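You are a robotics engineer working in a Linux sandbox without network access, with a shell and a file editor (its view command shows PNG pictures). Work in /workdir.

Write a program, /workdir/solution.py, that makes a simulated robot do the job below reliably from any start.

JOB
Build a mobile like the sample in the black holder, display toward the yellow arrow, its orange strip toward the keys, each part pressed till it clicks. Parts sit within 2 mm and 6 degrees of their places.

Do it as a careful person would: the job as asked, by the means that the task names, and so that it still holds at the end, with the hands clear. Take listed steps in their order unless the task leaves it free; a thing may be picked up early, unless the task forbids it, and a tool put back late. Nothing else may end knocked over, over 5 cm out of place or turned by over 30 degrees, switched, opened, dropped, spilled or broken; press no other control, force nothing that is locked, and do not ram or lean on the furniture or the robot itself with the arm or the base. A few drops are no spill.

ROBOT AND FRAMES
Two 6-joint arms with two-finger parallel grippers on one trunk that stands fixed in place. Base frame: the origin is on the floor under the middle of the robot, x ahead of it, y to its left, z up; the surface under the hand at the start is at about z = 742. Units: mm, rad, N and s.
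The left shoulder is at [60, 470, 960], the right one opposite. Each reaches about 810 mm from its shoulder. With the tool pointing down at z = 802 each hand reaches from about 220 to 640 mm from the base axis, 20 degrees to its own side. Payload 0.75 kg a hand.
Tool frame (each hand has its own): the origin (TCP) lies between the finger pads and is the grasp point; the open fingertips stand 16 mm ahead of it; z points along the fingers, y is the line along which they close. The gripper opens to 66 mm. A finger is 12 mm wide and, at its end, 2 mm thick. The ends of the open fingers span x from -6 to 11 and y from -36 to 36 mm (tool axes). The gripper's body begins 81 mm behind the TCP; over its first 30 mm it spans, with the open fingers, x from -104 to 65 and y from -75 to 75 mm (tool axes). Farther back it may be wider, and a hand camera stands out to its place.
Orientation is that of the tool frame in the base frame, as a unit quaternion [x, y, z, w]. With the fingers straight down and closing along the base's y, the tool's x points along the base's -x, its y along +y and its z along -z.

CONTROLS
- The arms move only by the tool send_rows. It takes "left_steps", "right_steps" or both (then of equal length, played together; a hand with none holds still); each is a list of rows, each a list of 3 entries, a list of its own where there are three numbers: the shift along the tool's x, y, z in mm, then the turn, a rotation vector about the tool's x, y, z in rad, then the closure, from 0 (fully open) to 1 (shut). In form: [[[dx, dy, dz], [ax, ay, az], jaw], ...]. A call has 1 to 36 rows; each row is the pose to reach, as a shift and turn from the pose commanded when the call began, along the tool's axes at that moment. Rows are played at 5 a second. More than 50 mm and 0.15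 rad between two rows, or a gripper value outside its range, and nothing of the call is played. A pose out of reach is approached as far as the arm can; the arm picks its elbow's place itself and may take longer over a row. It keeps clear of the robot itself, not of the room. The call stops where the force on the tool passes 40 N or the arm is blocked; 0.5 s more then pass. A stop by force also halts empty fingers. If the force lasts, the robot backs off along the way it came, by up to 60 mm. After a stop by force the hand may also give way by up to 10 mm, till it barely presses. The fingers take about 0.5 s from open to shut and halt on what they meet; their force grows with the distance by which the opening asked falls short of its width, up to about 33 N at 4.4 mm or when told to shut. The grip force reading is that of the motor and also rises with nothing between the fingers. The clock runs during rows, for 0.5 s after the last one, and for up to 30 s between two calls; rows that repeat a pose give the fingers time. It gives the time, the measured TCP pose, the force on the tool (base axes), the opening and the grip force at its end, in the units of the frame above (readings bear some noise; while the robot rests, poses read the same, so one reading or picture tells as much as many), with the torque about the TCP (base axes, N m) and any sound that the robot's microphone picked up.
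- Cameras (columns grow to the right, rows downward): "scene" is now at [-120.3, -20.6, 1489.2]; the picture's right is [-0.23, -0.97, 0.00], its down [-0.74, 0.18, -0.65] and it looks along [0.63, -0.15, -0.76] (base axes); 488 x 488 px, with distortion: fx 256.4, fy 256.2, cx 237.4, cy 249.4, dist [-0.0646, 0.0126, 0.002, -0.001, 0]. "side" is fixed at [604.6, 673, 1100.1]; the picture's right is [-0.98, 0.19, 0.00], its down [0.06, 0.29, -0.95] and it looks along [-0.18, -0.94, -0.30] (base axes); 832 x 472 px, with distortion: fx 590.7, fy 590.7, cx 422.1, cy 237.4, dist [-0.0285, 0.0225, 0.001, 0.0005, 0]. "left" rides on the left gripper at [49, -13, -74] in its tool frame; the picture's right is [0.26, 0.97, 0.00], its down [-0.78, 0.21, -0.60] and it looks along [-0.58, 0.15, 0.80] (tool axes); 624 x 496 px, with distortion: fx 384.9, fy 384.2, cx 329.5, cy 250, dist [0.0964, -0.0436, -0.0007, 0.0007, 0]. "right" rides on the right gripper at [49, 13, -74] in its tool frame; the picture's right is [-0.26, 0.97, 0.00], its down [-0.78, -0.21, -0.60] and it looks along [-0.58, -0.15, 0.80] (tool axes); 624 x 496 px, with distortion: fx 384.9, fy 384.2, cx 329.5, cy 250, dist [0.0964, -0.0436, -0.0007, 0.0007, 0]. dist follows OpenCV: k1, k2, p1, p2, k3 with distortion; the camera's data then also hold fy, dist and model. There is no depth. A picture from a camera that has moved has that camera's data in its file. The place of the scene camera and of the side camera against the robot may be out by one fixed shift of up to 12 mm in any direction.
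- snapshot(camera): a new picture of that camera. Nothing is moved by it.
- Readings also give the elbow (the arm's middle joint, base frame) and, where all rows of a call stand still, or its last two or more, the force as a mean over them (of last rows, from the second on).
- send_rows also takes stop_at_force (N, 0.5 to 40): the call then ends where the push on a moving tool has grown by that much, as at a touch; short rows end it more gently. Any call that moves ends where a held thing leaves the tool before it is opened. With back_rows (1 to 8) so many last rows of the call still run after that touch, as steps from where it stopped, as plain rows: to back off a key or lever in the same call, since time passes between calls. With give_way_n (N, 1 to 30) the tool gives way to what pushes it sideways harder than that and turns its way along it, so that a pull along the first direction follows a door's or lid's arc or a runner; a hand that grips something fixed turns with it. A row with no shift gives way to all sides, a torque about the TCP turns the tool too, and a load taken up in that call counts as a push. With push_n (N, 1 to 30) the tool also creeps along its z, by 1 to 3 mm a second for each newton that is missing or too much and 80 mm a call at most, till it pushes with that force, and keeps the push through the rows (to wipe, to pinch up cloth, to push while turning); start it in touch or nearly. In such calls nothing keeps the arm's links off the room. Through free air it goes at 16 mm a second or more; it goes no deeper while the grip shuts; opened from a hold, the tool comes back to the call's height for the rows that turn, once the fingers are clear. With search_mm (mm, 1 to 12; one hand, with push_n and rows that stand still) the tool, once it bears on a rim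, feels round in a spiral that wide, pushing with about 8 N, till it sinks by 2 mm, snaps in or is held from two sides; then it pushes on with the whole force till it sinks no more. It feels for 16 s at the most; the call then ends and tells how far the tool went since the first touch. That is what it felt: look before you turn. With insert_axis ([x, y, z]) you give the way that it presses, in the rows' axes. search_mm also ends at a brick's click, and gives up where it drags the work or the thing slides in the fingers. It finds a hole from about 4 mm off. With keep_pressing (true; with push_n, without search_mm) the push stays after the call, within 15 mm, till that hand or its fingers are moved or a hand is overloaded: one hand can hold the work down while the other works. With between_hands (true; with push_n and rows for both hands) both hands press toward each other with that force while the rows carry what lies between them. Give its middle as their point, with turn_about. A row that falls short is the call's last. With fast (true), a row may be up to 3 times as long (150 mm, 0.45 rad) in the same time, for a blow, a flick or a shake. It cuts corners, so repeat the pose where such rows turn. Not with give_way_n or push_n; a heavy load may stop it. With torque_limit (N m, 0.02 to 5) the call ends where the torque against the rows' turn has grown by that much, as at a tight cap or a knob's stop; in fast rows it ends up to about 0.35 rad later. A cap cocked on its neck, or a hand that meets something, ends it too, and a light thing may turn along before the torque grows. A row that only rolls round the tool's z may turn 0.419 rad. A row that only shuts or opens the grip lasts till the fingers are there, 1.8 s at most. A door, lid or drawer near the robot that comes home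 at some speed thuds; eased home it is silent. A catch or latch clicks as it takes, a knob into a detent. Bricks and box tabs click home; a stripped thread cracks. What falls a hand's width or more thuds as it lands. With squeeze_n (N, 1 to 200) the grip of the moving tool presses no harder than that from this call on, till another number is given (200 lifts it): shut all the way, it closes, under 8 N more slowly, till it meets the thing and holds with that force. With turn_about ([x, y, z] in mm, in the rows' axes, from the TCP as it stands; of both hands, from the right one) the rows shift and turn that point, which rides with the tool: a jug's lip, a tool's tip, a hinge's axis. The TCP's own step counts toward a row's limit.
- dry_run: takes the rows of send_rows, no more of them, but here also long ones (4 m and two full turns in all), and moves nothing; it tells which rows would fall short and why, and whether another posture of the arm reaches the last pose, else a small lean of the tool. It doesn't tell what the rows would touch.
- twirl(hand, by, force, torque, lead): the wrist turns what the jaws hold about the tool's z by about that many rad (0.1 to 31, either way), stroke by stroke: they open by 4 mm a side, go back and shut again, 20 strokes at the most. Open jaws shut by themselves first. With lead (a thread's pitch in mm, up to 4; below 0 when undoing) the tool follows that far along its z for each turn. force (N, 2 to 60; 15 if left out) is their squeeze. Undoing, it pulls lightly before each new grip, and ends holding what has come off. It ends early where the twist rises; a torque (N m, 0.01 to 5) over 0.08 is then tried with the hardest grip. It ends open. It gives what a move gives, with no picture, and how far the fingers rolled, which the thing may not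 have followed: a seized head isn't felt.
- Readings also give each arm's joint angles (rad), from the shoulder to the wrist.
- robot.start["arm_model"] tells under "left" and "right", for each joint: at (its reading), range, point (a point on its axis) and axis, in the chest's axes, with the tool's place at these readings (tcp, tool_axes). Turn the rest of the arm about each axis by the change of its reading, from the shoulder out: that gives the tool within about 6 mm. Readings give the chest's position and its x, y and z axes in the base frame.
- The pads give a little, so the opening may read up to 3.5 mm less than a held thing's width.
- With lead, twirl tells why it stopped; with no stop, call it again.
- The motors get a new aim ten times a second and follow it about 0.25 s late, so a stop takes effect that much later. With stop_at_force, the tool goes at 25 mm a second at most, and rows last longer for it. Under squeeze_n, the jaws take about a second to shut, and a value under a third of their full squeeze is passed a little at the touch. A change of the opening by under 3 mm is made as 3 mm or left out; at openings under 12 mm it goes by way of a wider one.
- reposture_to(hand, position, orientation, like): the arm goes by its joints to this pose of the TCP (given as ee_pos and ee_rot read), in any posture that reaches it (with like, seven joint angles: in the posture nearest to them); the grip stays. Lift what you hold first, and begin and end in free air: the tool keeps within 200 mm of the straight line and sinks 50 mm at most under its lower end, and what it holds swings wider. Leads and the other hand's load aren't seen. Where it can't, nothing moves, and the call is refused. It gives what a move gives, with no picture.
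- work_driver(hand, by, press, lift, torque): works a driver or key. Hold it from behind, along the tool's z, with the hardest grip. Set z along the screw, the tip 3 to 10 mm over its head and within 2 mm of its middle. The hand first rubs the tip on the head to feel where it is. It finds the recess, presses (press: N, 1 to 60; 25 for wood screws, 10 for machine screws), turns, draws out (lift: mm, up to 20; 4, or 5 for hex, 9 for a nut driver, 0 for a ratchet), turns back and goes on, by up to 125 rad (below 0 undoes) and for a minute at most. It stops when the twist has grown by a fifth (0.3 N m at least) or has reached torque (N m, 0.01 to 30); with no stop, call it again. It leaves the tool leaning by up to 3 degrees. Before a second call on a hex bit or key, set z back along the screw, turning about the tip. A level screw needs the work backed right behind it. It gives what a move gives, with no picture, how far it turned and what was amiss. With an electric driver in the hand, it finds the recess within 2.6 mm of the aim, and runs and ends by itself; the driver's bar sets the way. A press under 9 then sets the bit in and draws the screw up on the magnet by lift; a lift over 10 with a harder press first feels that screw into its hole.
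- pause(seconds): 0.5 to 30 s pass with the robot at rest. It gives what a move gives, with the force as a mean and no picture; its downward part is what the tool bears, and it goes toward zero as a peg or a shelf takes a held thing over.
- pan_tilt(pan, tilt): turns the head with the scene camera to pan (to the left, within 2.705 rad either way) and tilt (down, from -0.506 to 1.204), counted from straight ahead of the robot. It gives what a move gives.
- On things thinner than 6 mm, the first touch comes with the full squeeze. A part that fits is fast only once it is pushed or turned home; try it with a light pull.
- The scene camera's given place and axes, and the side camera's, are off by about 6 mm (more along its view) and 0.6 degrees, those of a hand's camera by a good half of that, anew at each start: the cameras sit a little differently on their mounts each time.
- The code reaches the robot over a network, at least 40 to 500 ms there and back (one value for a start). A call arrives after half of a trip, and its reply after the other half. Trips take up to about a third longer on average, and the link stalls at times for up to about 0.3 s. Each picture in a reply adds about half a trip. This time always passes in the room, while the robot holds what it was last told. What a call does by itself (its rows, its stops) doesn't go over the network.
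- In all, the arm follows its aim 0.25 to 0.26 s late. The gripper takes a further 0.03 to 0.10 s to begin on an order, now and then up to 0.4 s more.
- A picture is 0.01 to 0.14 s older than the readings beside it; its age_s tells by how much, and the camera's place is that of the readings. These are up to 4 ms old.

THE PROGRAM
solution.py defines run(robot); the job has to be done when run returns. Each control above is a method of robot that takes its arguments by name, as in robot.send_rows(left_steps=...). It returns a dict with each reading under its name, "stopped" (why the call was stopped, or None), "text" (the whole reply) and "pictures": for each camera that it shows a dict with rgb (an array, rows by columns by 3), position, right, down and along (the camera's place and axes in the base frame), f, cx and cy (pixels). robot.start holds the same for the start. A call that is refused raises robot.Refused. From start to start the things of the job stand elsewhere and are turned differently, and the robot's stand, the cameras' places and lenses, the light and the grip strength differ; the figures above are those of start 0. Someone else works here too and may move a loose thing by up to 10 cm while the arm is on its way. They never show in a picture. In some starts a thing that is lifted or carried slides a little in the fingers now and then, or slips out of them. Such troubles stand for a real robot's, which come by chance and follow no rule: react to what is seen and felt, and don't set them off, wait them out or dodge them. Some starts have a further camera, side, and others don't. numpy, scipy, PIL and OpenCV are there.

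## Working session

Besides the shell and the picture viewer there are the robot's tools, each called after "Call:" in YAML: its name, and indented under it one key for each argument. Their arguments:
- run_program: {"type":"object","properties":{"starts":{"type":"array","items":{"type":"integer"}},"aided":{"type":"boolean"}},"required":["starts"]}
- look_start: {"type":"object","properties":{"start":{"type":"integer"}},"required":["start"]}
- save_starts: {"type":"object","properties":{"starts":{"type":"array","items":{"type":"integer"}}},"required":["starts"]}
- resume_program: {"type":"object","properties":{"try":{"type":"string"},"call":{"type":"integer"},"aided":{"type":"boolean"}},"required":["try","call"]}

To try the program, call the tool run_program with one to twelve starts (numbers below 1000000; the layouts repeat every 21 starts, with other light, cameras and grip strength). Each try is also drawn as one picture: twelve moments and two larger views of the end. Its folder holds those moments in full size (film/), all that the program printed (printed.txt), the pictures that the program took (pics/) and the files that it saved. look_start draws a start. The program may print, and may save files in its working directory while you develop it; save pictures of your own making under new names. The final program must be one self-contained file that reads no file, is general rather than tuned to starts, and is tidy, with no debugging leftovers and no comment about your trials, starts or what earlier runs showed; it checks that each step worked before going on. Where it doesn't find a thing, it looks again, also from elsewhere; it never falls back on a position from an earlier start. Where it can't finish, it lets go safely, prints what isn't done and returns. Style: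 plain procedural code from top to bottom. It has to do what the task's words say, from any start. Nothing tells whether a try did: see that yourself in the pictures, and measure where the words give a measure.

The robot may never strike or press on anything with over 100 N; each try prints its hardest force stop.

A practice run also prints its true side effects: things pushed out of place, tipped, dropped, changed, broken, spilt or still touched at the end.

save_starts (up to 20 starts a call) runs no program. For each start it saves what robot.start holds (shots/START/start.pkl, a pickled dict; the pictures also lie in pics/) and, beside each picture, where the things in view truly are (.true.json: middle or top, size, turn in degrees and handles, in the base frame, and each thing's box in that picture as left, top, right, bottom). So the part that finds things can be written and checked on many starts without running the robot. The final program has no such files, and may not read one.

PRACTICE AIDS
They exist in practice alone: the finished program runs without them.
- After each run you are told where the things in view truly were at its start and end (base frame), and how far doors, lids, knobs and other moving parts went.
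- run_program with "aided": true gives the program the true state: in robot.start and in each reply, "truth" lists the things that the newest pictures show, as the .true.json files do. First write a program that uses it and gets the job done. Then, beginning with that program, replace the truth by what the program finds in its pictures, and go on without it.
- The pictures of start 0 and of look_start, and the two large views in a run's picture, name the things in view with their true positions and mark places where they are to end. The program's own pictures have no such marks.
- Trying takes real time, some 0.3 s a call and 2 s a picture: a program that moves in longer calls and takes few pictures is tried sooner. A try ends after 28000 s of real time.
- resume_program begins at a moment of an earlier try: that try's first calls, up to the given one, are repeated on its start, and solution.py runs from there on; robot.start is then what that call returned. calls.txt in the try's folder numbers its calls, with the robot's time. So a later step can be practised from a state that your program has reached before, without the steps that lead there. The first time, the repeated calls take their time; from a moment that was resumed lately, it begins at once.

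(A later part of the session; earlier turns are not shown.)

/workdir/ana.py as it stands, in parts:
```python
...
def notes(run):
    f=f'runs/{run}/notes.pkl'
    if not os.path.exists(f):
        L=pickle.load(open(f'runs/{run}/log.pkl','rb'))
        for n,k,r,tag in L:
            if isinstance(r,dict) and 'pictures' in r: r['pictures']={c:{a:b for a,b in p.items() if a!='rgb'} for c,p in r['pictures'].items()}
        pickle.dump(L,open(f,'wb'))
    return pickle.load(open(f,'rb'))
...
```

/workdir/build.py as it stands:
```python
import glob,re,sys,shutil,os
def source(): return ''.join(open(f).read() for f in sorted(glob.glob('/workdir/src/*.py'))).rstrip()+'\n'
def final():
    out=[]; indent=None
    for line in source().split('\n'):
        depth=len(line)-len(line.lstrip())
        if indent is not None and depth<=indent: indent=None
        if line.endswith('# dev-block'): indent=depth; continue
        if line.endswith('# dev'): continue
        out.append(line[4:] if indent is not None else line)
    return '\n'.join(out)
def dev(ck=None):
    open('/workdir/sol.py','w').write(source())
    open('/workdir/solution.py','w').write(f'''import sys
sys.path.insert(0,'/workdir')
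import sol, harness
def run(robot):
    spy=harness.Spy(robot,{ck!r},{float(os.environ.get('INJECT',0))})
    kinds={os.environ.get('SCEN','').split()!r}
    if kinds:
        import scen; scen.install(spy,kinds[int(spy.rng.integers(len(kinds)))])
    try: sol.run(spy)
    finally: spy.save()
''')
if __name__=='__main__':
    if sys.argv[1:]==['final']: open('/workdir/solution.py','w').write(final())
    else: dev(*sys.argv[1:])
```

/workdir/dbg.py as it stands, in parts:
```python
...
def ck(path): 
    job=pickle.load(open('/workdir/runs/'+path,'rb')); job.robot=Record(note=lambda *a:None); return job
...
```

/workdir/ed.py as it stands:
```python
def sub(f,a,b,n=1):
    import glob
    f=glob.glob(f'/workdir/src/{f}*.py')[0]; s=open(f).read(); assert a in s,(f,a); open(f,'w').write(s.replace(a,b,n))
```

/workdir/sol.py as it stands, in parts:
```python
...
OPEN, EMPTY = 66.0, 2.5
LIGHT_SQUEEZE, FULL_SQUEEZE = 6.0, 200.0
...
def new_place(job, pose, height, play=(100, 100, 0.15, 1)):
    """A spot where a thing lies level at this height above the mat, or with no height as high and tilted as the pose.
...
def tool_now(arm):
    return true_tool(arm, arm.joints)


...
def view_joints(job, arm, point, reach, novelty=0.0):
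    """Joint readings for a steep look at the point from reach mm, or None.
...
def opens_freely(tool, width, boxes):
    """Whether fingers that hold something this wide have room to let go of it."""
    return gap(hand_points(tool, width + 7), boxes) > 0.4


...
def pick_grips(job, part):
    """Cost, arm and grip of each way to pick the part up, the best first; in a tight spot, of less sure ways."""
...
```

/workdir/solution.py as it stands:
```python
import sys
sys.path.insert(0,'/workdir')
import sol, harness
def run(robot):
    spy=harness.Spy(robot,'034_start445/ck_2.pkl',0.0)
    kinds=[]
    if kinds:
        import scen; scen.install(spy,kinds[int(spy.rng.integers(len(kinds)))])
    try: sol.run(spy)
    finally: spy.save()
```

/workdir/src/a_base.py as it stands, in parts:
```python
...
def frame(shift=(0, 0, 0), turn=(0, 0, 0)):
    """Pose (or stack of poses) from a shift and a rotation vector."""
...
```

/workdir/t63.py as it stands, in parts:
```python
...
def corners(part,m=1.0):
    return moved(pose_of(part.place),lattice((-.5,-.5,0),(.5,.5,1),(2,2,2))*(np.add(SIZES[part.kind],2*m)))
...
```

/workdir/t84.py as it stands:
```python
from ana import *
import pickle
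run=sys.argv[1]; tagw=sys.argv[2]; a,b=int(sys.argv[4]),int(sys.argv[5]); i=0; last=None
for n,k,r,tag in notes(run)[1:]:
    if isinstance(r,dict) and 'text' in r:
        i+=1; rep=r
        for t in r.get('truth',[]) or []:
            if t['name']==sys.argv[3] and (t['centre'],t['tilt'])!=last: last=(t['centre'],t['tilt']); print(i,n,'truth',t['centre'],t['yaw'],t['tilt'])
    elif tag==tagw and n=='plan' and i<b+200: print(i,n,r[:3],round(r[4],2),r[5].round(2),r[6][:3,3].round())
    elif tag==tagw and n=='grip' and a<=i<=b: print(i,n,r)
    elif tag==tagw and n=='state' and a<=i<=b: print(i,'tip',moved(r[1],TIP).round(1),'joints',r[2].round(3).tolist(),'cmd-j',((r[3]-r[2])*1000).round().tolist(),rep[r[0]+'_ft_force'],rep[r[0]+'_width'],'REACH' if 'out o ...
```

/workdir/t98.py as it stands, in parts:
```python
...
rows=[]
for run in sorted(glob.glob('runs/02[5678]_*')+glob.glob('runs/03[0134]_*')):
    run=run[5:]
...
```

Call:
resume_program:
  try: "034_start445"
  call: 843
  aided: true

```text
start 445: the program ran to its end; ended at 1767 s after 181 calls; force stops 0; side effects: none; picture: runs/035_start445/film.png
truly, at the start (base frame, mm): keypad phone body middle [269.0, 134.0, 749.0], turned -43.0 degrees; small display middle [371.0, 256.0, 755.0], turned -51.0 degrees; call keycap middle [572.0, 116.0, 745.0], turned -113.0 degrees; end keycap middle [501.0, 68.0, 745.0], turned 15.0 degrees; one keycap middle [622.0, -193.0, 745.0], turned -37.0 degrees; two keycap middle [653.0, 175.0, 745.0], turned -36.0 degrees; three keycap middle [426.0, -56.0, 745.0], turned 174.0 degrees; four keycap middle [540.0, -187.0, 745.0], turned 99.0 degrees; five keycap middle [358.0, -41.0, 745.0], turned 69.0 degrees; six keycap middle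 [477.0, -82.0, 745.0], turned -49.0 degrees; seven keycap middle [469.0, -29.0, 745.0], turned 45.0 degrees; eight keycap middle [632.0, 30.0, 745.0], turned -42.0 degrees; nine keycap middle [457.0, 247.0, 745.0], turned -100.0 degrees; star keycap middle [613.0, -62.0, 745.0], turned -153.0 degrees; zero keycap middle [323.0, 25.0, 745.0], turned 97.0 degrees; hash keycap middle [454.0, -180.0, 745.0], turned -31.0 degrees
truly, at the end (base frame, mm): keypad phone body middle [431.0, 106.0, 763.0], turned -45.0 degrees; small display middle [455.0, 130.0, 765.0], turned -45.0 degrees; call keycap middle [419.0, 118.0, 767.0], turned -45.0 degrees; end keycap middle [443.0, 94.0, 767.0], turned -45.0 degrees; one keycap middle [410.0, 109.0, 767.0], turned -45.0 degrees; two keycap middle [422.0, 97.0, 767.0], turned -45.0 degrees; three keycap middle [433.0, 85.0, 767.0], turned -46.0 degrees; four keycap middle [401.0, 99.0, 767.0], turned -44.0 degrees; five keycap middle [413.0, 88.0, 767.0], turned -45.0 degrees; six keycap middle [424.0, 76.0, 767.0], turned -45.0 degrees; seven keycap middle [392.0, 90.0, 767.0], turned -45.0 degrees; eight keycap middle [403.0, 78.0, 767.0], turned -44.0 degrees; nine keycap middle [415.0, 67.0, 767.0], turned -46.0 degrees; star keycap middle [382.0, 81.0, 767.0], turned -45.0 degrees; zero keycap middle [394.0, 69.0, 767.0], turned -44.0 degrees; hash keycap middle [406.0, 58.0, 767.0], turned -45.0 degrees
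calls 1024 real 211s cpu 38s
```

```bash
cd /workdir && OPENBLAS_NUM_THREADS=1 python t84.py 035_start445 2 'two keycap' 9 24 2>&1 | cut -c1-200 | head -48; python - <<'E'
from ana import *
i=0
for n,k,r,tag in notes('035_start445')[1:]:
    if isinstance(r,dict) and 'text' in r:
        i+=1
        if 11<=i<=16: print(i,k.get('squeeze_n'),r.get('left_width'),r.get('left_gripper_force'),r.get('clock'))
E
```

```text
1 reposture_to truth [653.0, 175.0, 745.0] -36.0 0
2 plan ('2', 'left', False) 3.91 [-3.  -4.9 20.7 -1.1  2.1  0.5] [658. 178. 744.]
9 tip [661.6 180.5 756.7] joints [-0.664, -0.202, 0.613, 0.945, 0.932, -1.585] cmd-j [3.0, -10.0, -13.0, 6.0, -5.0, -6.0] [-3.3, 2.1, 1.8] 32.0 
10 tip [662.2 179.4 753.2] joints [-0.663, -0.195, 0.611, 0.949, 0.922, -1.6] cmd-j [3.0, -10.0, -11.0, 8.0, -3.0, -6.0] [-3.4, 3.4, 1.7] 32.0 
11 tip [662.  179.9 752.3] joints [-0.663, -0.195, 0.615, 0.954, 0.921, -1.609] cmd-j [3.0, -8.0, -15.0, 4.0, -1.0, 2.0] [-3.5, 2.7, 3.0] 32.0 
12 tip [662.  180.1 752. ] joints [-0.663, -0.194, 0.615, 0.954, 0.921, -1.61] cmd-j [3.0, -8.0, -15.0, 4.0, -2.0, 5.0] [-2.7, 2.0, 2.4] 32.0 
13 tip [662.3 179.  751.8] joints [-0.663, -0.193, 0.613, 0.953, 0.917, -1.609] cmd-j [3.0, -8.0, -13.0, 4.0, 1.0, 9.0] [-2.4, 2.0, 1.7] 32.0 
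14 send_rows truth [653.0, 175.0, 746.0] -36.0 0
14 tip [661.8 180.  750.7] joints [-0.664, -0.192, 0.614, 0.955, 0.92, -1.608] cmd-j [3.0, -26.0, -14.0, 2.0, -2.0, 7.0] [-0.7, 1.2, 0.0] 16.6 
14 grip ('2', array([-0.4,  0.8, -0.4, -0. ]), array([ 0.1, -0.1,  0.7, -0. ]), 16.6, np.float64(31.768132801011518))
15 send_rows truth [650.0, 176.0, 776.0] -36.0 1
15 tip [659.1 180.6 781.2] joints [-0.664, -0.266, 0.651, 0.918, 0.947, -1.561] cmd-j [0.0, -39.0, -7.0, 7.0, 2.0, 5.0] [7.4, -5.8, -3.8] 16.6 
16 send_rows truth [570.0, 196.0, 867.0] -96.0 44
16 tip [578.9 195.2 868.2] joints [-0.641, -0.587, 0.817, 0.445, 1.2, -0.111] cmd-j [5.0, -25.0, -5.0, 1.0, 3.0, 8.0] [3.7, -2.4, -1.3] 16.6 
17 send_rows truth [452.0, 204.0, 789.0] -178.0 54
17 tip [455.3 200.8 789.1] joints [-0.619, -0.542, 0.965, 0.022, 1.429, 1.216] cmd-j [6.0, -37.0, -4.0, -5.0, 7.0, 7.0] [6.8, -4.4, -2.0] 16.6 
18 send_rows truth [332.0, 180.0, 780.0] 123.0 0
18 tip [332.3 182.  783.5] joints [-0.596, -0.496, 1.117, -0.425, 1.675, 2.604] cmd-j [2.0, -10.0, -9.0, -5.0, 4.0, 3.0] [-1.4, 0.2, 1.1] 16.6 
20 send_rows truth [312.0, 184.0, 759.0] 123.0 0
20 tip [312.9 185.1 762.4] joints [-0.61, -0.495, 1.209, -0.438, 1.593, 2.634] cmd-j [-9.0, -3.0, -5.0, -7.0, 1.0, -1.0] [0.8, 1.0, 1.5] 16.6 
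21 send_rows truth [310.0, 182.0, 753.0] 123.0 1
21 tip [310.4 183.8 756.9] joints [-0.61, -0.481, 1.211, -0.45, 1.585, 2.641] cmd-j [-9.0, -8.0, -7.0, -6.0, 4.0, 3.0] [-1.7, 1.7, 1.5] 16.6 
22 send_rows truth [310.0, 181.0, 751.0] 123.0 1
22 tip [310.8 182.9 754.2] joints [-0.612, -0.476, 1.209, -0.451, 1.576, 2.652] cmd-j [-8.0, -7.0, -6.0, -6.0, 1.0, 6.0] [-0.5, 1.2, 1.9] 16.6 
23 send_rows truth [310.0, 181.0, 749.0] 123.0 1
23 tip [310.5 182.7 752.5] joints [-0.612, -0.473, 1.21, -0.452, 1.573, 2.656] cmd-j [-7.0, -7.0, -6.0, -4.0, -0.0, 2.0] [-0.2, -0.2, 1.0] 16.6 
24 send_rows truth [310.0, 182.0, 748.0] 123.0 1
24 tip [310.1 183.2 751.4] joints [-0.612, -0.472, 1.212, -0.451, 1.57, 2.655] cmd-j [-7.0, -7.0, -8.0, -3.0, -1.0, 1.0] [-1.1, 2.5, 2.5] 16.6 
25 send_rows truth [310.0, 182.0, 745.0] 124.0 0
27 plan ('2', 'left', True) 0.0 [-0.  -4.2 19.4 -2.1 -2.1 -0.1] [314. 183. 743.]
30 plan ('2', 'left', True) 0.0 [-0.  -4.2 19.4 -2.1 -2.1 -0.1] [315. 183. 743.]
37 send_rows truth [309.0, 182.0, 746.0] 124.0 0
38 send_rows truth [310.0, 182.0, 782.0] 124.0 0
39 send_rows truth [362.0, 142.0, 791.0] 51.0 7
40 send_rows truth [425.0, 97.0, 807.0] -44.0 1
42 send_rows truth [423.0, 97.0, 784.0] -45.0 1
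43 send_rows truth [423.0, 97.0, 780.0] -45.0 1
44 send_rows truth [421.0, 98.0, 774.0] -45.0 1
45 send_rows truth [421.0, 98.0, 773.0] -45.0 1
46 send_rows truth [423.0, 96.0, 772.0] -45.0 1
47 send_rows truth [423.0, 96.0, 773.0] -45.0 1
49 send_rows truth [421.0, 98.0, 773.0] -45.0 1
50 send_rows truth [422.0, 97.0, 773.0] -45.0 1
53 send_rows truth [422.0, 97.0, 768.0] -45.0 0
66 send_rows truth [422.0, 97.0, 766.0] -45.0 1
67 send_rows truth [422.0, 97.0, 767.0] -45.0 0
124 send_rows truth [422.0, 97.0, 766.0] -45.0 0
125 send_rows truth [422.0, 97.0, 767.0] -45.0 0
11 200.0 32.0 0.1 1502.7
12 200.0 32.0 0.1 1503.7
13 200.0 32.0 0.0 1504.7
14 6.0 16.6 7.2 1506.1
15 6.0 16.6 4.5 1508.4
16 6.0 16.6 4.9 1515.0
```

```bash
cd /workdir && cat > e2.py <<'E'
from ed import sub
sub('g','''    held = np.linalg.inv(tool_now(arm)) @ pose @ frame(turn=Z * grip.skew)
    held[1, 3] = 0.0
    if part.kind == "cap" and abs(grip.skew) > 0.25:
        arm.squeeze = LIGHT_SQUEEZE
''','''    held = np.linalg.inv(tool_now(arm)) @ pose
    held[1, 3] = 0.0
    arm.squeeze = LIGHT_SQUEEZE if part.kind == "cap" and abs(grip.skew) > 0.25 else FULL_SQUEEZE
''')
sub('g','''    arm.load, part.place = Record(part=part, pose=held, sure=False), None
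''','''    turn = grip.skew if arm.width < grip.side + 0.7 else 0.0
    arm.load, part.place = Record(part=part, pose=held @ frame(turn=Z * turn), sure=False), None
''')
sub('g','''    A skewed grip turns the part square as it shuts. The shift counts along the fingertips' edge, across it and up.
    After setbacks with the part, chance has a say in the cost, so that other grips get tried.
''','''    A skewed grip turns the part square as it shuts, or else holds it by two corners. The shift counts along the
    fingertips' edge, across it and up. After setbacks, chance has a say in the cost, so that other grips get tried.
''')
sub('g','skew=skew, lean=lean, across=across, opening=min(OPEN, across + spare),','skew=skew, lean=lean, side=side, opening=min(OPEN, across + spare),')
sub('g','opens_freely(tool, grip.across - 1, low)','opens_freely(tool, grip.side - 1, low)')
sub('g','''    """From above the part, grip it and lift it."""''','''    """From above the part, grip it and lift it. A keycap that may be caught by its corners is squeezed lightly."""''')
E
PYTHONPATH=. python e2.py; grep -n "across" src/*.py | cut -c1-170; python build.py
```

```text
src/c_vision.py:82:    """Where the colour step lies across each edge sample, within span pixels, and whether it is clear."""
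src/g_assemble.py:30:    fingertips' edge, across it and up. After setbacks, chance has a say in the cost, so that other grips get tried.
src/g_assemble.py:35:                   skew=skew, lean=lean, side=side, opening=min(OPEN, across + spare),
src/g_assemble.py:39:            for across in [side / np.cos(skew) + 11.7 * np.tan(abs(skew))] if across < OPEN - 3.5
```

Call:
run_program:
  starts: [466,487,508,529,550,571,465,471,480]
  aided: true

```text
start 466: the program ran to its end; ended at 1928 s after 966 calls; force stops 0; side effects: none; picture: runs/036_start466/film.png
truly, at the start (base frame, mm): keypad phone body middle [269.0, 134.0, 749.0], turned -43.0 degrees; small display middle [371.0, 256.0, 755.0], turned -51.0 degrees; call keycap middle [572.0, 116.0, 745.0], turned -113.0 degrees; end keycap middle [501.0, 68.0, 745.0], turned 15.0 degrees; one keycap middle [622.0, -193.0, 745.0], turned -37.0 degrees; two keycap middle [653.0, 175.0, 745.0], turned -36.0 degrees; three keycap middle [426.0, -56.0, 745.0], turned 174.0 degrees; four keycap middle [540.0, -187.0, 745.0], turned 99.0 degrees; five keycap middle [358.0, -41.0, 745.0], turned 69.0 degrees; six keycap middle [477.0, -82.0, 745.0], turned -49.0 degrees; seven keycap middle [469.0, -29.0, 745.0], turned 45.0 degrees; eight keycap middle [632.0, 30.0, 745.0], turned -42.0 degrees; nine keycap middle [457.0, 247.0, 745.0], turned -100.0 degrees; star keycap middle [613.0, -62.0, 745.0], turned -153.0 degrees; zero keycap middle [323.0, 25.0, 745.0], turned 97.0 degrees; hash keycap middle [454.0, -180.0, 745.0], turned -31.0 degrees
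truly, at the end (base frame, mm): keypad phone body middle [431.0, 106.0, 763.0], turned -45.0 degrees; small display middle [455.0, 131.0, 765.0], turned -45.0 degrees; call keycap middle [420.0, 118.0, 767.0], turned -46.0 degrees; end keycap middle [443.0, 95.0, 767.0], turned -45.0 degrees; one keycap middle [410.0, 109.0, 767.0], turned -45.0 degrees; two keycap middle [422.0, 97.0, 767.0], turned -45.0 degrees; three keycap middle [434.0, 86.0, 767.0], turned -45.0 degrees; four keycap middle [401.0, 100.0, 767.0], turned -45.0 degrees; five keycap middle [413.0, 88.0, 767.0], turned -44.0 degrees; six keycap middle [425.0, 76.0, 767.0], turned -46.0 degrees; seven keycap middle [392.0, 91.0, 767.0], turned -45.0 degrees; eight keycap middle [404.0, 79.0, 767.0], turned -45.0 degrees; nine keycap middle [416.0, 67.0, 767.0], turned -46.0 degrees; star keycap middle [383.0, 81.0, 767.0], turned -45.0 degrees; zero keycap middle [395.0, 70.0, 767.0], turned -45.0 degrees; hash keycap middle [406.0, 58.0, 767.0], turned -46.0 degrees
calls 966 real 1381s cpu 157s

start 487: the program ran to its end; ended at 2044 s after 1165 calls; force stops 0; side effects: none; picture: runs/036_start487/film.png
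truly, at the start (base frame, mm): keypad phone body middle [269.0, 134.0, 749.0], turned -43.0 degrees; small display middle [371.0, 256.0, 755.0], turned -51.0 degrees; call keycap middle [572.0, 116.0, 745.0], turned -113.0 degrees; end keycap middle [501.0, 68.0, 745.0], turned 15.0 degrees; one keycap middle [622.0, -193.0, 745.0], turned -37.0 degrees; two keycap middle [653.0, 175.0, 745.0], turned -36.0 degrees; three keycap middle [426.0, -56.0, 745.0], turned 174.0 degrees; four keycap middle [540.0, -187.0, 745.0], turned 99.0 degrees; five keycap middle [358.0, -41.0, 745.0], turned 69.0 degrees; six keycap middle [477.0, -82.0, 745.0], turned -49.0 degrees; seven keycap middle [469.0, -29.0, 745.0], turned 45.0 degrees; eight keycap middle [632.0, 30.0, 745.0], turned -42.0 degrees; nine keycap middle [457.0, 247.0, 745.0], turned -100.0 degrees; star keycap middle [613.0, -62.0, 745.0], turned -153.0 degrees; zero keycap middle [323.0, 25.0, 745.0], turned 97.0 degrees; hash keycap middle [454.0, -180.0, 745.0], turned -31.0 degrees
truly, at the end (base frame, mm): keypad phone body middle [431.0, 106.0, 763.0], turned -45.0 degrees; small display middle [455.0, 131.0, 765.0], turned -45.0 degrees; call keycap middle [420.0, 118.0, 767.0], turned -45.0 degrees; end keycap middle [443.0, 95.0, 767.0], turned -45.0 degrees; one keycap middle [411.0, 109.0, 767.0], turned -44.0 degrees; two keycap middle [422.0, 97.0, 767.0], turned -44.0 degrees; three keycap middle [434.0, 86.0, 767.0], turned -46.0 degrees; four keycap middle [401.0, 100.0, 767.0], turned -45.0 degrees; five keycap middle [413.0, 88.0, 767.0], turned -44.0 degrees; six keycap middle [425.0, 76.0, 767.0], turned -45.0 degrees; seven keycap middle [392.0, 91.0, 767.0], turned -45.0 degrees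; eight keycap middle [404.0, 79.0, 767.0], turned -45.0 degrees; nine keycap middle [416.0, 67.0, 767.0], turned -45.0 degrees; star keycap middle [383.0, 81.0, 767.0], turned -45.0 degrees; zero keycap middle [395.0, 70.0, 767.0], turned -46.0 degrees; hash keycap middle [406.0, 58.0, 767.0], turned -45.0 degrees
6: the 6 slipped out of the fingers
2: the 2 did not go into its seat
calls 1165 real 1508s cpu 196s

start 508: the program ran to its end; ended at 1724 s after 985 calls; force stops 0; side effects: none; picture: runs/036_start508/film.png
truly, at the start (base frame, mm): keypad phone body middle [269.0, 134.0, 749.0], turned -43.0 degrees; small display middle [371.0, 256.0, 755.0], turned -51.0 degrees; call keycap middle [572.0, 116.0, 745.0], turned -113.0 degrees; end keycap middle [501.0, 68.0, 745.0], turned 15.0 degrees; one keycap middle [622.0, -193.0, 745.0], turned -37.0 degrees; two keycap middle [653.0, 175.0, 745.0], turned -36.0 degrees; three keycap middle [426.0, -56.0, 745.0], turned 174.0 degrees; four keycap middle [540.0, -187.0, 745.0], turned 99.0 degrees; five keycap middle [358.0, -41.0, 745.0], turned 69.0 degrees; six keycap middle [477.0, -82.0, 745.0], turned -49.0 degrees; seven keycap middle [469.0, -29.0, 745.0], turned 45.0 degrees; eight keycap middle [632.0, 30.0, 745.0], turned -42.0 degrees; nine keycap middle [457.0, 247.0, 745.0], turned -100.0 degrees; star keycap middle [613.0, -62.0, 745.0], turned -153.0 degrees; zero keycap middle [323.0, 25.0, 745.0], turned 97.0 degrees; hash keycap middle [454.0, -180.0, 745.0], turned -31.0 degrees
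truly, at the end (base frame, mm): keypad phone body middle [431.0, 106.0, 763.0], turned -45.0 degrees; small display middle [455.0, 130.0, 765.0], turned -45.0 degrees; call keycap middle [420.0, 117.0, 767.0], turned -45.0 degrees; end keycap middle [443.0, 94.0, 767.0], turned -45.0 degrees; one keycap middle [411.0, 108.0, 767.0], turned -46.0 degrees; two keycap middle [422.0, 96.0, 767.0], turned -45.0 degrees; three keycap middle [434.0, 85.0, 767.0], turned -45.0 degrees; four keycap middle [401.0, 99.0, 767.0], turned -45.0 degrees; five keycap middle [413.0, 87.0, 767.0], turned -45.0 degrees; six keycap middle [425.0, 75.0, 767.0], turned -44.0 degrees; seven keycap middle [392.0, 90.0, 767.0], turned -45.0 degrees; eight keycap middle [404.0, 78.0, 767.0], turned -46.0 degrees; nine keycap middle [416.0, 66.0, 767.0], turned -45.0 degrees; star keycap middle [383.0, 81.0, 767.0], turned -45.0 degrees; zero keycap middle [395.0, 69.0, 767.0], turned -44.0 degrees; hash keycap middle [406.0, 57.0, 767.0], turned -45.0 degrees
calls 985 real 1314s cpu 161s

start 529: the program ran to its end; ended at 1988 s after 1001 calls; force stops 0; side effects: none; picture: runs/036_start529/film.png
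truly, at the start (base frame, mm): keypad phone body middle [269.0, 134.0, 749.0], turned -43.0 degrees; small display middle [371.0, 256.0, 755.0], turned -51.0 degrees; call keycap middle [572.0, 116.0, 745.0], turned -113.0 degrees; end keycap middle [501.0, 68.0, 745.0], turned 15.0 degrees; one keycap middle [622.0, -193.0, 745.0], turned -37.0 degrees; two keycap middle [653.0, 175.0, 745.0], turned -36.0 degrees; three keycap middle [426.0, -56.0, 745.0], turned 174.0 degrees; four keycap middle [540.0, -187.0, 745.0], turned 99.0 degrees; five keycap middle [358.0, -41.0, 745.0], turned 69.0 degrees; six keycap middle [477.0, -82.0, 745.0], turned -49.0 degrees; seven keycap middle [469.0, -29.0, 745.0], turned 45.0 degrees; eight keycap middle [632.0, 30.0, 745.0], turned -42.0 degrees; nine keycap middle [457.0, 247.0, 745.0], turned -100.0 degrees; star keycap middle [613.0, -62.0, 745.0], turned -153.0 degrees; zero keycap middle [323.0, 25.0, 745.0], turned 97.0 degrees; hash keycap middle [454.0, -180.0, 745.0], turned -31.0 degrees
truly, at the end (base frame, mm): keypad phone body middle [431.0, 106.0, 763.0], turned -45.0 degrees; small display middle [455.0, 130.0, 765.0], turned -45.0 degrees; call keycap middle [420.0, 117.0, 767.0], turned -44.0 degrees; end keycap middle [443.0, 94.0, 767.0], turned -45.0 degrees; one keycap middle [410.0, 108.0, 767.0], turned -44.0 degrees; two keycap middle [422.0, 96.0, 767.0], turned -46.0 degrees; three keycap middle [434.0, 85.0, 767.0], turned -46.0 degrees; four keycap middle [401.0, 99.0, 767.0], turned -44.0 degrees; five keycap middle [413.0, 87.0, 767.0], turned -44.0 degrees; six keycap middle [425.0, 76.0, 767.0], turned -45.0 degrees; seven keycap middle [392.0, 90.0, 767.0], turned -45.0 degrees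; eight keycap middle [404.0, 78.0, 767.0], turned -45.0 degrees; nine keycap middle [415.0, 66.0, 767.0], turned -45.0 degrees; star keycap middle [383.0, 81.0, 767.0], turned -45.0 degrees; zero keycap middle [395.0, 69.0, 767.0], turned -45.0 degrees; hash keycap middle [406.0, 57.0, 767.0], turned -45.0 degrees
calls 1001 real 1424s cpu 174s

start 550: the program ran to its end; ended at 1855 s after 957 calls; force stops 0; side effects: none; picture: runs/036_start550/film.png
truly, at the start (base frame, mm): keypad phone body middle [269.0, 134.0, 749.0], turned -43.0 degrees; small display middle [371.0, 256.0, 755.0], turned -51.0 degrees; call keycap middle [572.0, 116.0, 745.0], turned -113.0 degrees; end keycap middle [501.0, 68.0, 745.0], turned 15.0 degrees; one keycap middle [622.0, -193.0, 745.0], turned -37.0 degrees; two keycap middle [653.0, 175.0, 745.0], turned -36.0 degrees; three keycap middle [426.0, -56.0, 745.0], turned 174.0 degrees; four keycap middle [540.0, -187.0, 745.0], turned 99.0 degrees; five keycap middle [358.0, -41.0, 745.0], turned 69.0 degrees; six keycap middle [477.0, -82.0, 745.0], turned -49.0 degrees; seven keycap middle [469.0, -29.0, 745.0], turned 45.0 degrees; eight keycap middle [632.0, 30.0, 745.0], turned -42.0 degrees; nine keycap middle [457.0, 247.0, 745.0], turned -100.0 degrees; star keycap middle [613.0, -62.0, 745.0], turned -153.0 degrees; zero keycap middle [323.0, 25.0, 745.0], turned 97.0 degrees; hash keycap middle [454.0, -180.0, 745.0], turned -31.0 degrees
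truly, at the end (base frame, mm): keypad phone body middle [431.0, 106.0, 763.0], turned -45.0 degrees; small display middle [455.0, 130.0, 765.0], turned -45.0 degrees; call keycap middle [419.0, 118.0, 767.0], turned -45.0 degrees; end keycap middle [443.0, 94.0, 767.0], turned -45.0 degrees; one keycap middle [410.0, 109.0, 767.0], turned -45.0 degrees; two keycap middle [422.0, 97.0, 767.0], turned -45.0 degrees; three keycap middle [433.0, 85.0, 767.0], turned -45.0 degrees; four keycap middle [401.0, 99.0, 767.0], turned -45.0 degrees; five keycap middle [412.0, 88.0, 767.0], turned -45.0 degrees; six keycap middle [424.0, 76.0, 767.0], turned -46.0 degrees; seven keycap middle [392.0, 90.0, 767.0], turned -45.0 degrees; eight keycap middle [403.0, 79.0, 767.0], turned -45.0 degrees; nine keycap middle [415.0, 67.0, 767.0], turned -44.0 degrees; star keycap middle [382.0, 81.0, 767.0], turned -46.0 degrees; zero keycap middle [394.0, 69.0, 767.0], turned -45.0 degrees; hash keycap middle [406.0, 58.0, 767.0], turned -45.0 degrees
calls 957 real 1367s cpu 161s

start 571: the program ran to its end; ended at 1958 s after 1009 calls; force stops 0; side effects: none; picture: runs/036_start571/film.png
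truly, at the start (base frame, mm): keypad phone body middle [269.0, 134.0, 749.0], turned -43.0 degrees; small display middle [371.0, 256.0, 755.0], turned -51.0 degrees; call keycap middle [572.0, 116.0, 745.0], turned -113.0 degrees; end keycap middle [501.0, 68.0, 745.0], turned 15.0 degrees; one keycap middle [622.0, -193.0, 745.0], turned -37.0 degrees; two keycap middle [653.0, 175.0, 745.0], turned -36.0 degrees; three keycap middle [426.0, -56.0, 745.0], turned 174.0 degrees; four keycap middle [540.0, -187.0, 745.0], turned 99.0 degrees; five keycap middle [358.0, -41.0, 745.0], turned 69.0 degrees; six keycap middle [477.0, -82.0, 745.0], turned -49.0 degrees; seven keycap middle [469.0, -29.0, 745.0], turned 45.0 degrees; eight keycap middle [632.0, 30.0, 745.0], turned -42.0 degrees; nine keycap middle [457.0, 247.0, 745.0], turned -100.0 degrees; star keycap middle [613.0, -62.0, 745.0], turned -153.0 degrees; zero keycap middle [323.0, 25.0, 745.0], turned 97.0 degrees; hash keycap middle [454.0, -180.0, 745.0], turned -31.0 degrees
truly, at the end (base frame, mm): keypad phone body middle [431.0, 106.0, 763.0], turned -45.0 degrees; small display middle [455.0, 130.0, 765.0], turned -45.0 degrees; call keycap middle [419.0, 118.0, 767.0], turned -45.0 degrees; end keycap middle [443.0, 94.0, 767.0], turned -45.0 degrees; one keycap middle [410.0, 108.0, 767.0], turned -45.0 degrees; two keycap middle [422.0, 97.0, 767.0], turned -46.0 degrees; three keycap middle [434.0, 85.0, 767.0], turned -45.0 degrees; four keycap middle [401.0, 99.0, 767.0], turned -45.0 degrees; five keycap middle [413.0, 87.0, 767.0], turned -45.0 degrees; six keycap middle [425.0, 76.0, 767.0], turned -45.0 degrees; seven keycap middle [392.0, 90.0, 767.0], turned -45.0 degrees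; eight keycap middle [404.0, 78.0, 767.0], turned -45.0 degrees; nine keycap middle [415.0, 66.0, 767.0], turned -45.0 degrees; star keycap middle [383.0, 81.0, 767.0], turned -45.0 degrees; zero keycap middle [394.0, 69.0, 767.0], turned -45.0 degrees; hash keycap middle [406.0, 57.0, 767.0], turned -45.0 degrees
calls 1009 real 1394s cpu 151s

start 465: the program ran to its end; ended at 1737 s after 1045 calls; force stops 0; side effects: none; picture: runs/036_start465/film.png
truly, at the start (base frame, mm): keypad phone body middle [273.0, 49.0, 749.0], turned -29.0 degrees; small display middle [429.0, 181.0, 755.0], turned -79.0 degrees; call keycap middle [415.0, -85.0, 745.0], turned -59.0 degrees; end keycap middle [325.0, -49.0, 745.0], turned -16.0 degrees; one keycap middle [539.0, 38.0, 745.0], turned 74.0 degrees; two keycap middle [296.0, -67.0, 745.0], turned -39.0 degrees; three keycap middle [559.0, -143.0, 745.0], turned 60.0 degrees; four keycap middle [540.0, -330.0, 745.0], turned 51.0 degrees; five keycap middle [607.0, -256.0, 745.0], turned -57.0 degrees; six keycap middle [588.0, 15.0, 745.0], turned -107.0 degrees; seven keycap middle [679.0, -134.0, 745.0], turned -9.0 degrees; eight keycap middle [389.0, -104.0, 745.0], turned -77.0 degrees; nine keycap middle [465.0, -225.0, 745.0], turned 127.0 degrees; star keycap middle [535.0, -240.0, 745.0], turned 44.0 degrees; zero keycap middle [515.0, -67.0, 745.0], turned -102.0 degrees; hash keycap middle [520.0, -151.0, 745.0], turned -29.0 degrees
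truly, at the end (base frame, mm): keypad phone body middle [431.0, 35.0, 763.0], turned -45.0 degrees; small display middle [455.0, 59.0, 765.0], turned -45.0 degrees; call keycap middle [420.0, 47.0, 767.0], turned -44.0 degrees; end keycap middle [443.0, 23.0, 767.0], turned -45.0 degrees; one keycap middle [411.0, 37.0, 767.0], turned -45.0 degrees; two keycap middle [422.0, 26.0, 767.0], turned -45.0 degrees; three keycap middle [434.0, 14.0, 767.0], turned -45.0 degrees; four keycap middle [401.0, 28.0, 767.0], turned -45.0 degrees; five keycap middle [413.0, 17.0, 767.0], turned -43.0 degrees; six keycap middle [425.0, 5.0, 767.0], turned -45.0 degrees; seven keycap middle [392.0, 19.0, 767.0], turned -45.0 degrees; eight keycap middle [404.0, 7.0, 767.0], turned -45.0 degrees; nine keycap middle [416.0, -4.0, 767.0], turned -45.0 degrees; star keycap middle [383.0, 10.0, 767.0], turned -45.0 degrees; zero keycap middle [395.0, -2.0, 767.0], turned -45.0 degrees; hash keycap middle [406.0, -14.0, 767.0], turned -44.0 degrees
calls 1045 real 1322s cpu 154s

start 471: the program ran to its end; ended at 1545 s after 923 calls; force stops 0; side effects: none; picture: runs/036_start471/film.png
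truly, at the start (base frame, mm): keypad phone body middle [372.0, 111.0, 749.0], turned -86.0 degrees; small display middle [530.0, 147.0, 755.0], turned -81.0 degrees; call keycap middle [486.0, -126.0, 745.0], turned 3.0 degrees; end keycap middle [522.0, -209.0, 745.0], turned -36.0 degrees; one keycap middle [518.0, -138.0, 745.0], turned 145.0 degrees; two keycap middle [569.0, 38.0, 745.0], turned 118.0 degrees; three keycap middle [419.0, 44.0, 745.0], turned -45.0 degrees; four keycap middle [352.0, -231.0, 745.0], turned -118.0 degrees; five keycap middle [538.0, -315.0, 745.0], turned 63.0 degrees; six keycap middle [611.0, -334.0, 745.0], turned -64.0 degrees; seven keycap middle [365.0, -49.0, 745.0], turned 115.0 degrees; eight keycap middle [581.0, -68.0, 745.0], turned 66.0 degrees; nine keycap middle [424.0, -229.0, 745.0], turned -130.0 degrees; star keycap middle [575.0, -193.0, 745.0], turned 172.0 degrees; zero keycap middle [481.0, -246.0, 745.0], turned -104.0 degrees; hash keycap middle [363.0, 38.0, 745.0], turned 5.0 degrees
truly, at the end (base frame, mm): keypad phone body middle [480.0, -30.0, 763.0], turned -90.0 degrees; small display middle [514.0, -30.0, 765.0], turned -90.0 degrees; call keycap middle [480.0, -14.0, 767.0], turned -90.0 degrees; end keycap middle [480.0, -47.0, 767.0], turned -90.0 degrees; one keycap middle [467.0, -14.0, 767.0], turned -90.0 degrees; two keycap middle [467.0, -30.0, 767.0], turned -90.0 degrees; three keycap middle [467.0, -47.0, 767.0], turned -90.0 degrees; four keycap middle [454.0, -14.0, 767.0], turned -90.0 degrees; five keycap middle [454.0, -30.0, 767.0], turned -90.0 degrees; six keycap middle [454.0, -47.0, 767.0], turned -89.0 degrees; seven keycap middle [441.0, -14.0, 767.0], turned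 -89.0 degrees; eight keycap middle [441.0, -30.0, 767.0], turned -90.0 degrees; nine keycap middle [441.0, -47.0, 767.0], turned -91.0 degrees; star keycap middle [428.0, -14.0, 767.0], turned -90.0 degrees; zero keycap middle [428.0, -30.0, 767.0], turned -89.0 degrees; hash keycap middle [428.0, -47.0, 767.0], turned -90.0 degrees
calls 923 real 1212s cpu 148s

start 480: the program ran to its end; ended at 1881 s after 1100 calls; force stops 0; side effects: none; picture: runs/036_start480/film.png
truly, at the start (base frame, mm): keypad phone body middle [305.0, 28.0, 749.0], turned -45.0 degrees; small display middle [387.0, 182.0, 755.0], turned -78.0 degrees; call keycap middle [428.0, -185.0, 745.0], turned 58.0 degrees; end keycap middle [524.0, -316.0, 745.0], turned -87.0 degrees; one keycap middle [541.0, -283.0, 745.0], turned 173.0 degrees; two keycap middle [469.0, 109.0, 745.0], turned -153.0 degrees; three keycap middle [480.0, -156.0, 745.0], turned -178.0 degrees; four keycap middle [566.0, -53.0, 745.0], turned 177.0 degrees; five keycap middle [520.0, -127.0, 745.0], turned 1.0 degrees; six keycap middle [611.0, -74.0, 745.0], turned 67.0 degrees; seven keycap middle [542.0, -152.0, 745.0], turned -52.0 degrees; eight keycap middle [619.0, -212.0, 745.0], turned 167.0 degrees; nine keycap middle [643.0, -154.0, 745.0], turned 127.0 degrees; star keycap middle [615.0, -385.0, 745.0], turned -71.0 degrees; zero keycap middle [506.0, -68.0, 745.0], turned -114.0 degrees; hash keycap middle [710.0, -198.0, 745.0], turned -106.0 degrees
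truly, at the end (base frame, mm): keypad phone body middle [467.0, -1.0, 763.0], turned -45.0 degrees; small display middle [491.0, 24.0, 765.0], turned -45.0 degrees; call keycap middle [455.0, 11.0, 767.0], turned -44.0 degrees; end keycap middle [478.0, -12.0, 767.0], turned -45.0 degrees; one keycap middle [446.0, 2.0, 767.0], turned -46.0 degrees; two keycap middle [457.0, -10.0, 767.0], turned -45.0 degrees; three keycap middle [469.0, -21.0, 767.0], turned -44.0 degrees; four keycap middle [437.0, -7.0, 767.0], turned -45.0 degrees; five keycap middle [448.0, -19.0, 767.0], turned -43.0 degrees; six keycap middle [460.0, -31.0, 767.0], turned -45.0 degrees; seven keycap middle [427.0, -16.0, 767.0], turned -45.0 degrees; eight keycap middle [439.0, -28.0, 767.0], turned -44.0 degrees; nine keycap middle [451.0, -40.0, 767.0], turned -46.0 degrees; star keycap middle [418.0, -26.0, 767.0], turned -45.0 degrees; zero keycap middle [430.0, -37.0, 767.0], turned -45.0 degrees; hash keycap middle [442.0, -49.0, 767.0], turned -44.0 degrees
calls 1100 real 1414s cpu 174s
```

```bash
cd /workdir; sed -i "s#glob.glob('runs/02\[5678\]_\*')+glob.glob('runs/03\[0134\]_\*')#glob.glob('runs/036_*')#" t98.py && OPENBLAS_NUM_THREADS=1 python t98.py; cat t76.py; OPENBLAS_NUM_THREADS=1 python t76.py 036; cat > t99.py <<'E'
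from ana import *
import glob, collections
C=collections.Counter()
for run in sorted(sum((glob.glob(f'runs/{a}_*') for a in sys.argv[1:]),[])):
    run=run[5:]; S=collections.defaultdict(list); P=collections.Counter(); i=0
    for n,k,r,tag in notes(run)[1:]:
        if isinstance(r,dict) and 'text' in r: i+=1
        if n=='set_in': S[r[0]].append((i,float(r[1]),r[2][:3].round(1).tolist()))
        if n=='lies': P[r[0]]+=1
    for a,v in S.items():
        C[(bool(v[0][1]),min(len(v),5))]+=1
        if len(v)>2: print(run,a,v)
    print(run,'presses',{a:b for a,b in P.items() if b>1}) if max(P.values())>1 else None
print(sorted(C.items()))
E
OPENBLAS_NUM_THREADS=1 python t99.py 034 036 | cut -c1-330
```

```text
0 0.1 152 natural 152 lost nat 1 missed 0
0.1 0.3 2 natural 2 lost nat 0 missed 0
    [(0, 0.2, 37, 10.2, ''), (0, 0.1, 48, 10.2, '')]
0.3 0.44 3 natural 3 lost nat 0 missed 0
    [(0, 0.42, 41, 10.8, ''), (1, 0.42, 32, 16.7, ''), (1, 0.42, 41, 16.7, '')]
0.44 0.6 6 natural 6 lost nat 0 missed 0
    [(1, 0.55, 48, 16.6, ''), (1, 0.55, 48, 16.7, ''), (1, 0.55, 48, 16.4, ''), (1, 0.55, 48, 16.6, ''), (1, 0.55, 48, 16.5, ''), (1, 0.55, 48, 16.8, '')]
[('487', '6', 2, 18, 61)]
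# last hand pictures of runs, cropped round the red cover
import sys,glob,cv2,numpy as np,os
ims=[]
for d in sorted(glob.glob(f'runs/{sys.argv[1]}_*')):
    f=max((f for f in glob.glob(d+'/pics/*.png') if f.endswith(('left.png','right.png'))),key=lambda f:int(os.path.basename(f).split('_')[0]))
    im=cv2.imread(f); x=im.astype(float)+5; m=((x[...,2]>1.4*x[...,1])&(x[...,0]>0.9*x[...,1])).astype(np.uint8)
    m=cv2.morphologyEx(m,cv2.MORPH_CLOSE,np.ones((25,25))); n,l,st,c=cv2.connectedComponentsWithStats(m)
    k=min(range(1,n),key=lambda i:np.hypot(*(c[i]-(330,170)))-np.sqrt(st[i,4]))
    im=cv2.resize(cv2.getRectSubPix(im,(250,250),tuple(c[k])),(450,450),interpolation=cv2.INTER_CUBIC); im=(255*(im/255)**0.8).astype(np.uint8)
    cv2.putText(im,d[5:]+' '+os.path.basename(f),(5,18),0,0.55,(0,255,255),2); ims.append(im)
ims+=[0*ims[0]]*(-len(ims)%4)
cv2.imwrite('tmp/a.png',np.vstack([np.hstack(ims[i:i+4]) for i in range(0,len(ims),4)]))
034_start444 call [(179, 2.25, [0.4, -0.1, 1.1]), (190, 2.25, [0.1, -0.3, 1.1]), (198, 2.25, [-0.3, -0.2, -0.5])]
034_start444 presses {'7': 2}
034_start449 0 [(739, 1.0, [-0.2, 0.1, 1.0]), (752, 1.0, [-0.5, -0.0, 1.0]), (760, 1.0, [-0.2, -0.2, 0.0])]
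034_start453 end [(247, 2.0, [-0.4, -0.4, 0.9]), (263, 2.0, [0.7, 0.1, 1.2]), (275, 2.0, [0.5, -0.0, 2.0]), (286, 2.0, [-0.2, -0.0, 1.3]), (327, 0.0, [-0.0, 0.2, 1.3])]
034_start453 0 [(835, 1.0, [0.2, -0.5, 0.9]), (843, 1.0, [0.4, -0.1, 1.9]), (851, 1.0, [0.1, -0.1, 0.1])]
034_start456 9 [(744, 4.0, [-1.4, 0.7, -1.2]), (754, 4.0, [0.5, 0.2, 1.2]), (763, 4.0, [0.1, 0.1, -0.2])]
034_start459 2 [(863, 3.5, [0.3, -0.1, 1.0]), (872, 3.5, [-0.2, -0.2, 0.9]), (881, 3.5, [-0.2, 0.3, 0.0])]
036_start465 5 [(791, 4.25, [-1.2, 0.8, -0.3]), (801, 4.5, [-0.5, 0.1, 1.9]), (816, 4.5, [-0.2, 0.2, -0.2])]
036_start465 presses {'9': 2}
036_start480 8 [(977, 7.0, [-0.5, 0.1, 1.9]), (985, 7.0, [-0.4, 0.3, 1.4]), (992, 7.0, [-0.2, 0.1, -0.2])]
036_start487 2 [(959, 4.0, [-0.3, 0.5, 1.6]), (969, 4.0, [0.2, 0.5, 1.3]), (980, 4.0, [0.0, 0.6, 1.8]), (990, 4.0, [0.2, -0.3, 1.3]), (1021, 4.25, [0.4, 0.2, -0.5])]
036_start571 8 [(917, 4.25, [-0.3, 0.4, 1.8]), (933, 4.25, [-1.2, 0.7, 0.6]), (942, 4.25, [-0.1, 0.5, -0.0])]
[((False, 1), 264), ((False, 2), 2), ((True, 1), 70), ((True, 2), 9), ((True, 3), 8), ((True, 5), 2)]
```

View /workdir/tmp/a.png

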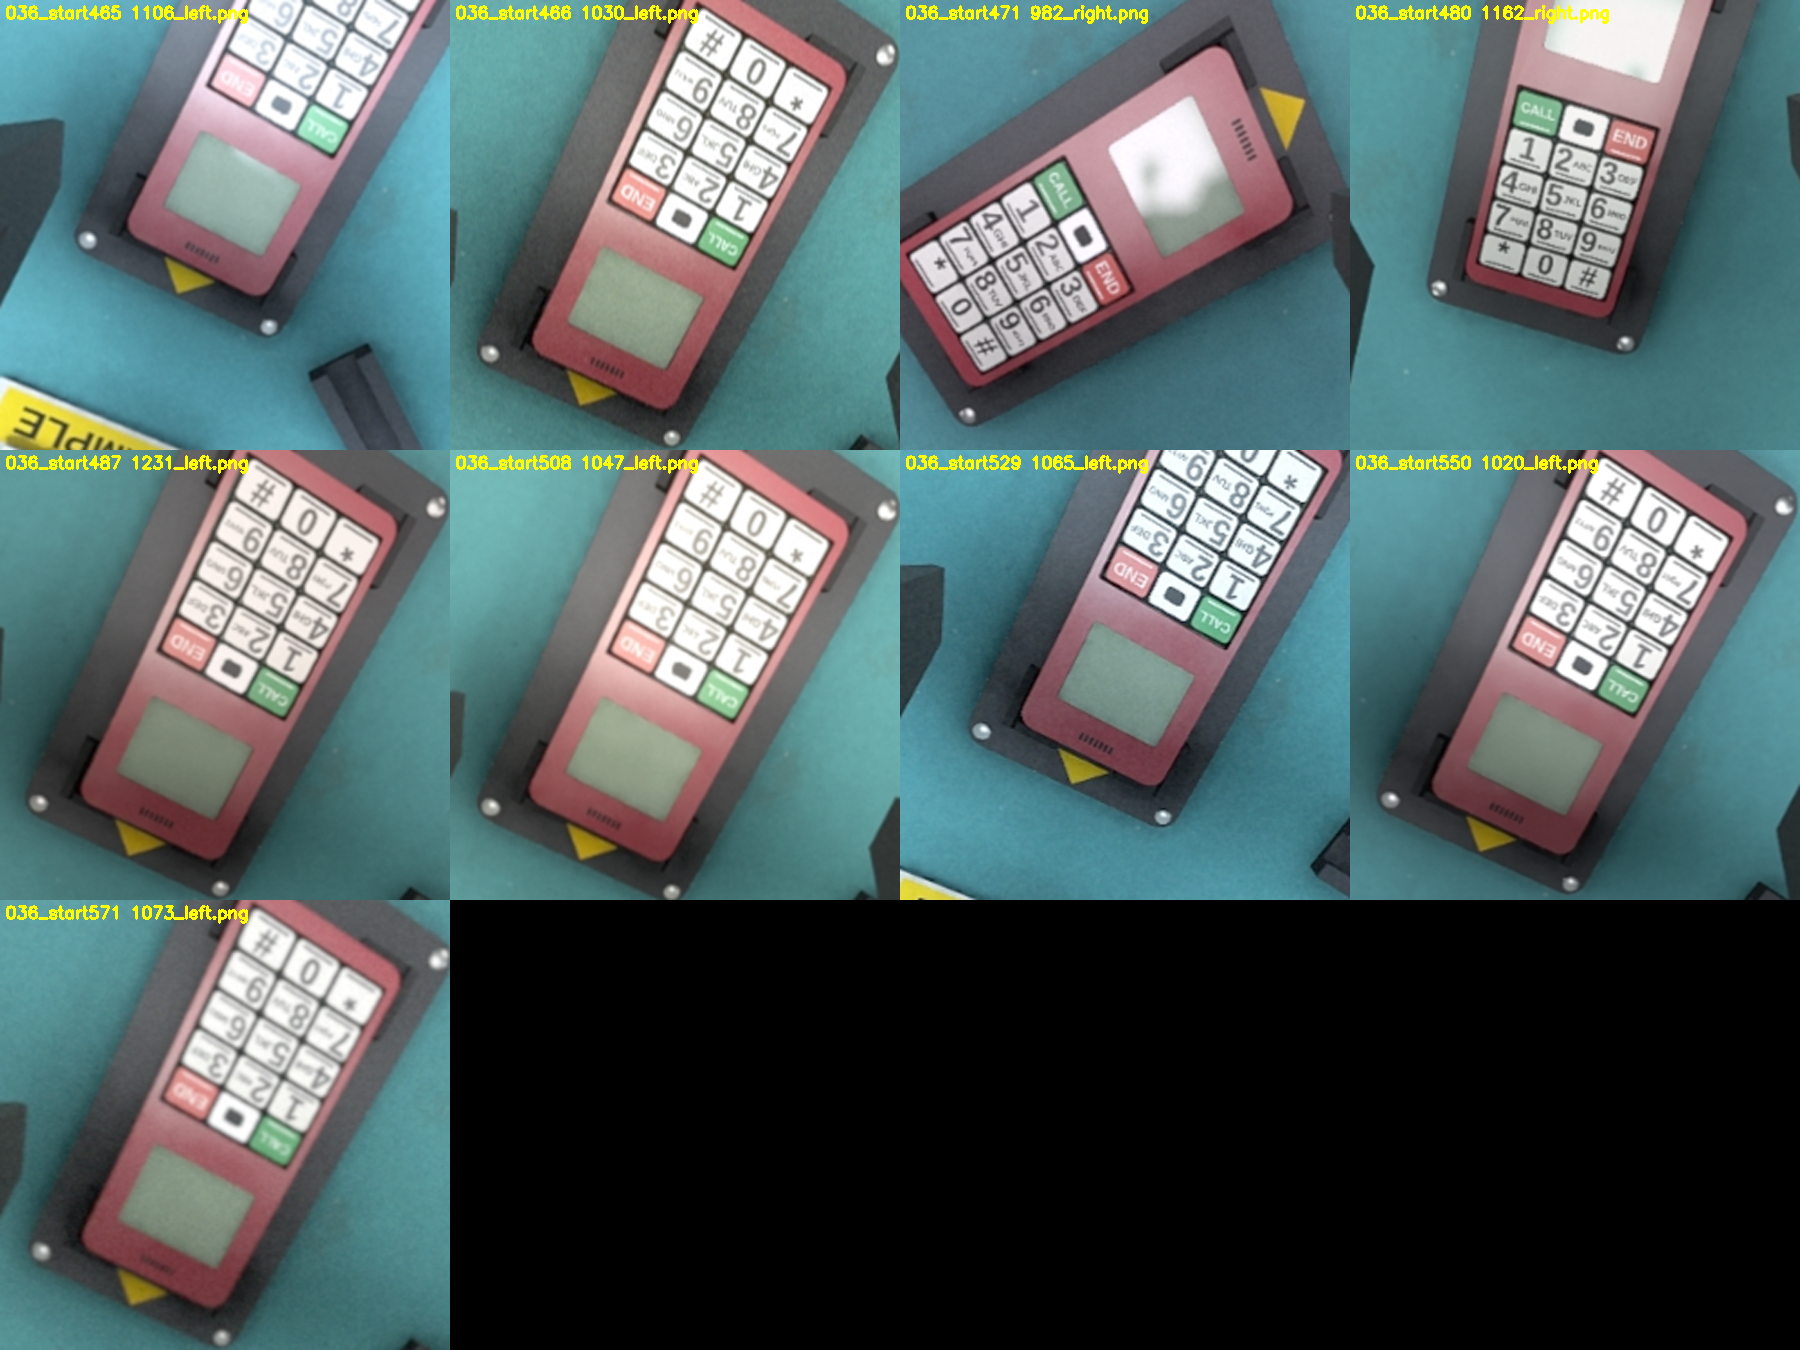

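```bash
cd /workdir && cat > t100.py <<'E'
from rp import *
job=ck('034_start445/ck_last.pkl')
for hand,ang in (('right',0.5),('right',0.8),('left',-0.75)):
    arm=job.arms[hand]
    for reach in (170,180,230,290):
        ok=[r for r in range(560,800,10) if view_joints(job,arm,np.r_[np.array(SHOULDER[hand][:2])+r*np.array([np.cos(ang),np.sin(ang)]),job.mat_z],reach) is not None]
        print(hand,ang,reach,max(ok,default=None))
print([view_joints(job,job.arms['left'],np.array([713,133,job.mat_z]),r) for r in (180,230,290)])
p=job.parts['2']
for yaw in (113,):
    p.place=new_place(job,frame((713,133,job.mat_z),Z*np.radians(yaw)),None)
    try: w=pick_grips(job,p)[0]; print(w[0],w[2].lean,w[2].skew)
    except Trouble as t: print(t)
E
OPENBLAS_NUM_THREADS=1 python t100.py
```

```text
right 0.5 170 720
right 0.5 180 720
right 0.5 230 730
right 0.5 290 730
right 0.8 170 720
right 0.8 180 720
right 0.8 230 730
right 0.8 290 730
left -0.75 170 730
left -0.75 180 730
left -0.75 230 730
left -0.75 290 740
[None, array([-0.54, -0.41,  0.53,  0.18,  0.93,  2.77]), array([-0.53, -0.52,  0.54,  0.17,  1.02,  2.79])]
no grip reaches the 2
```

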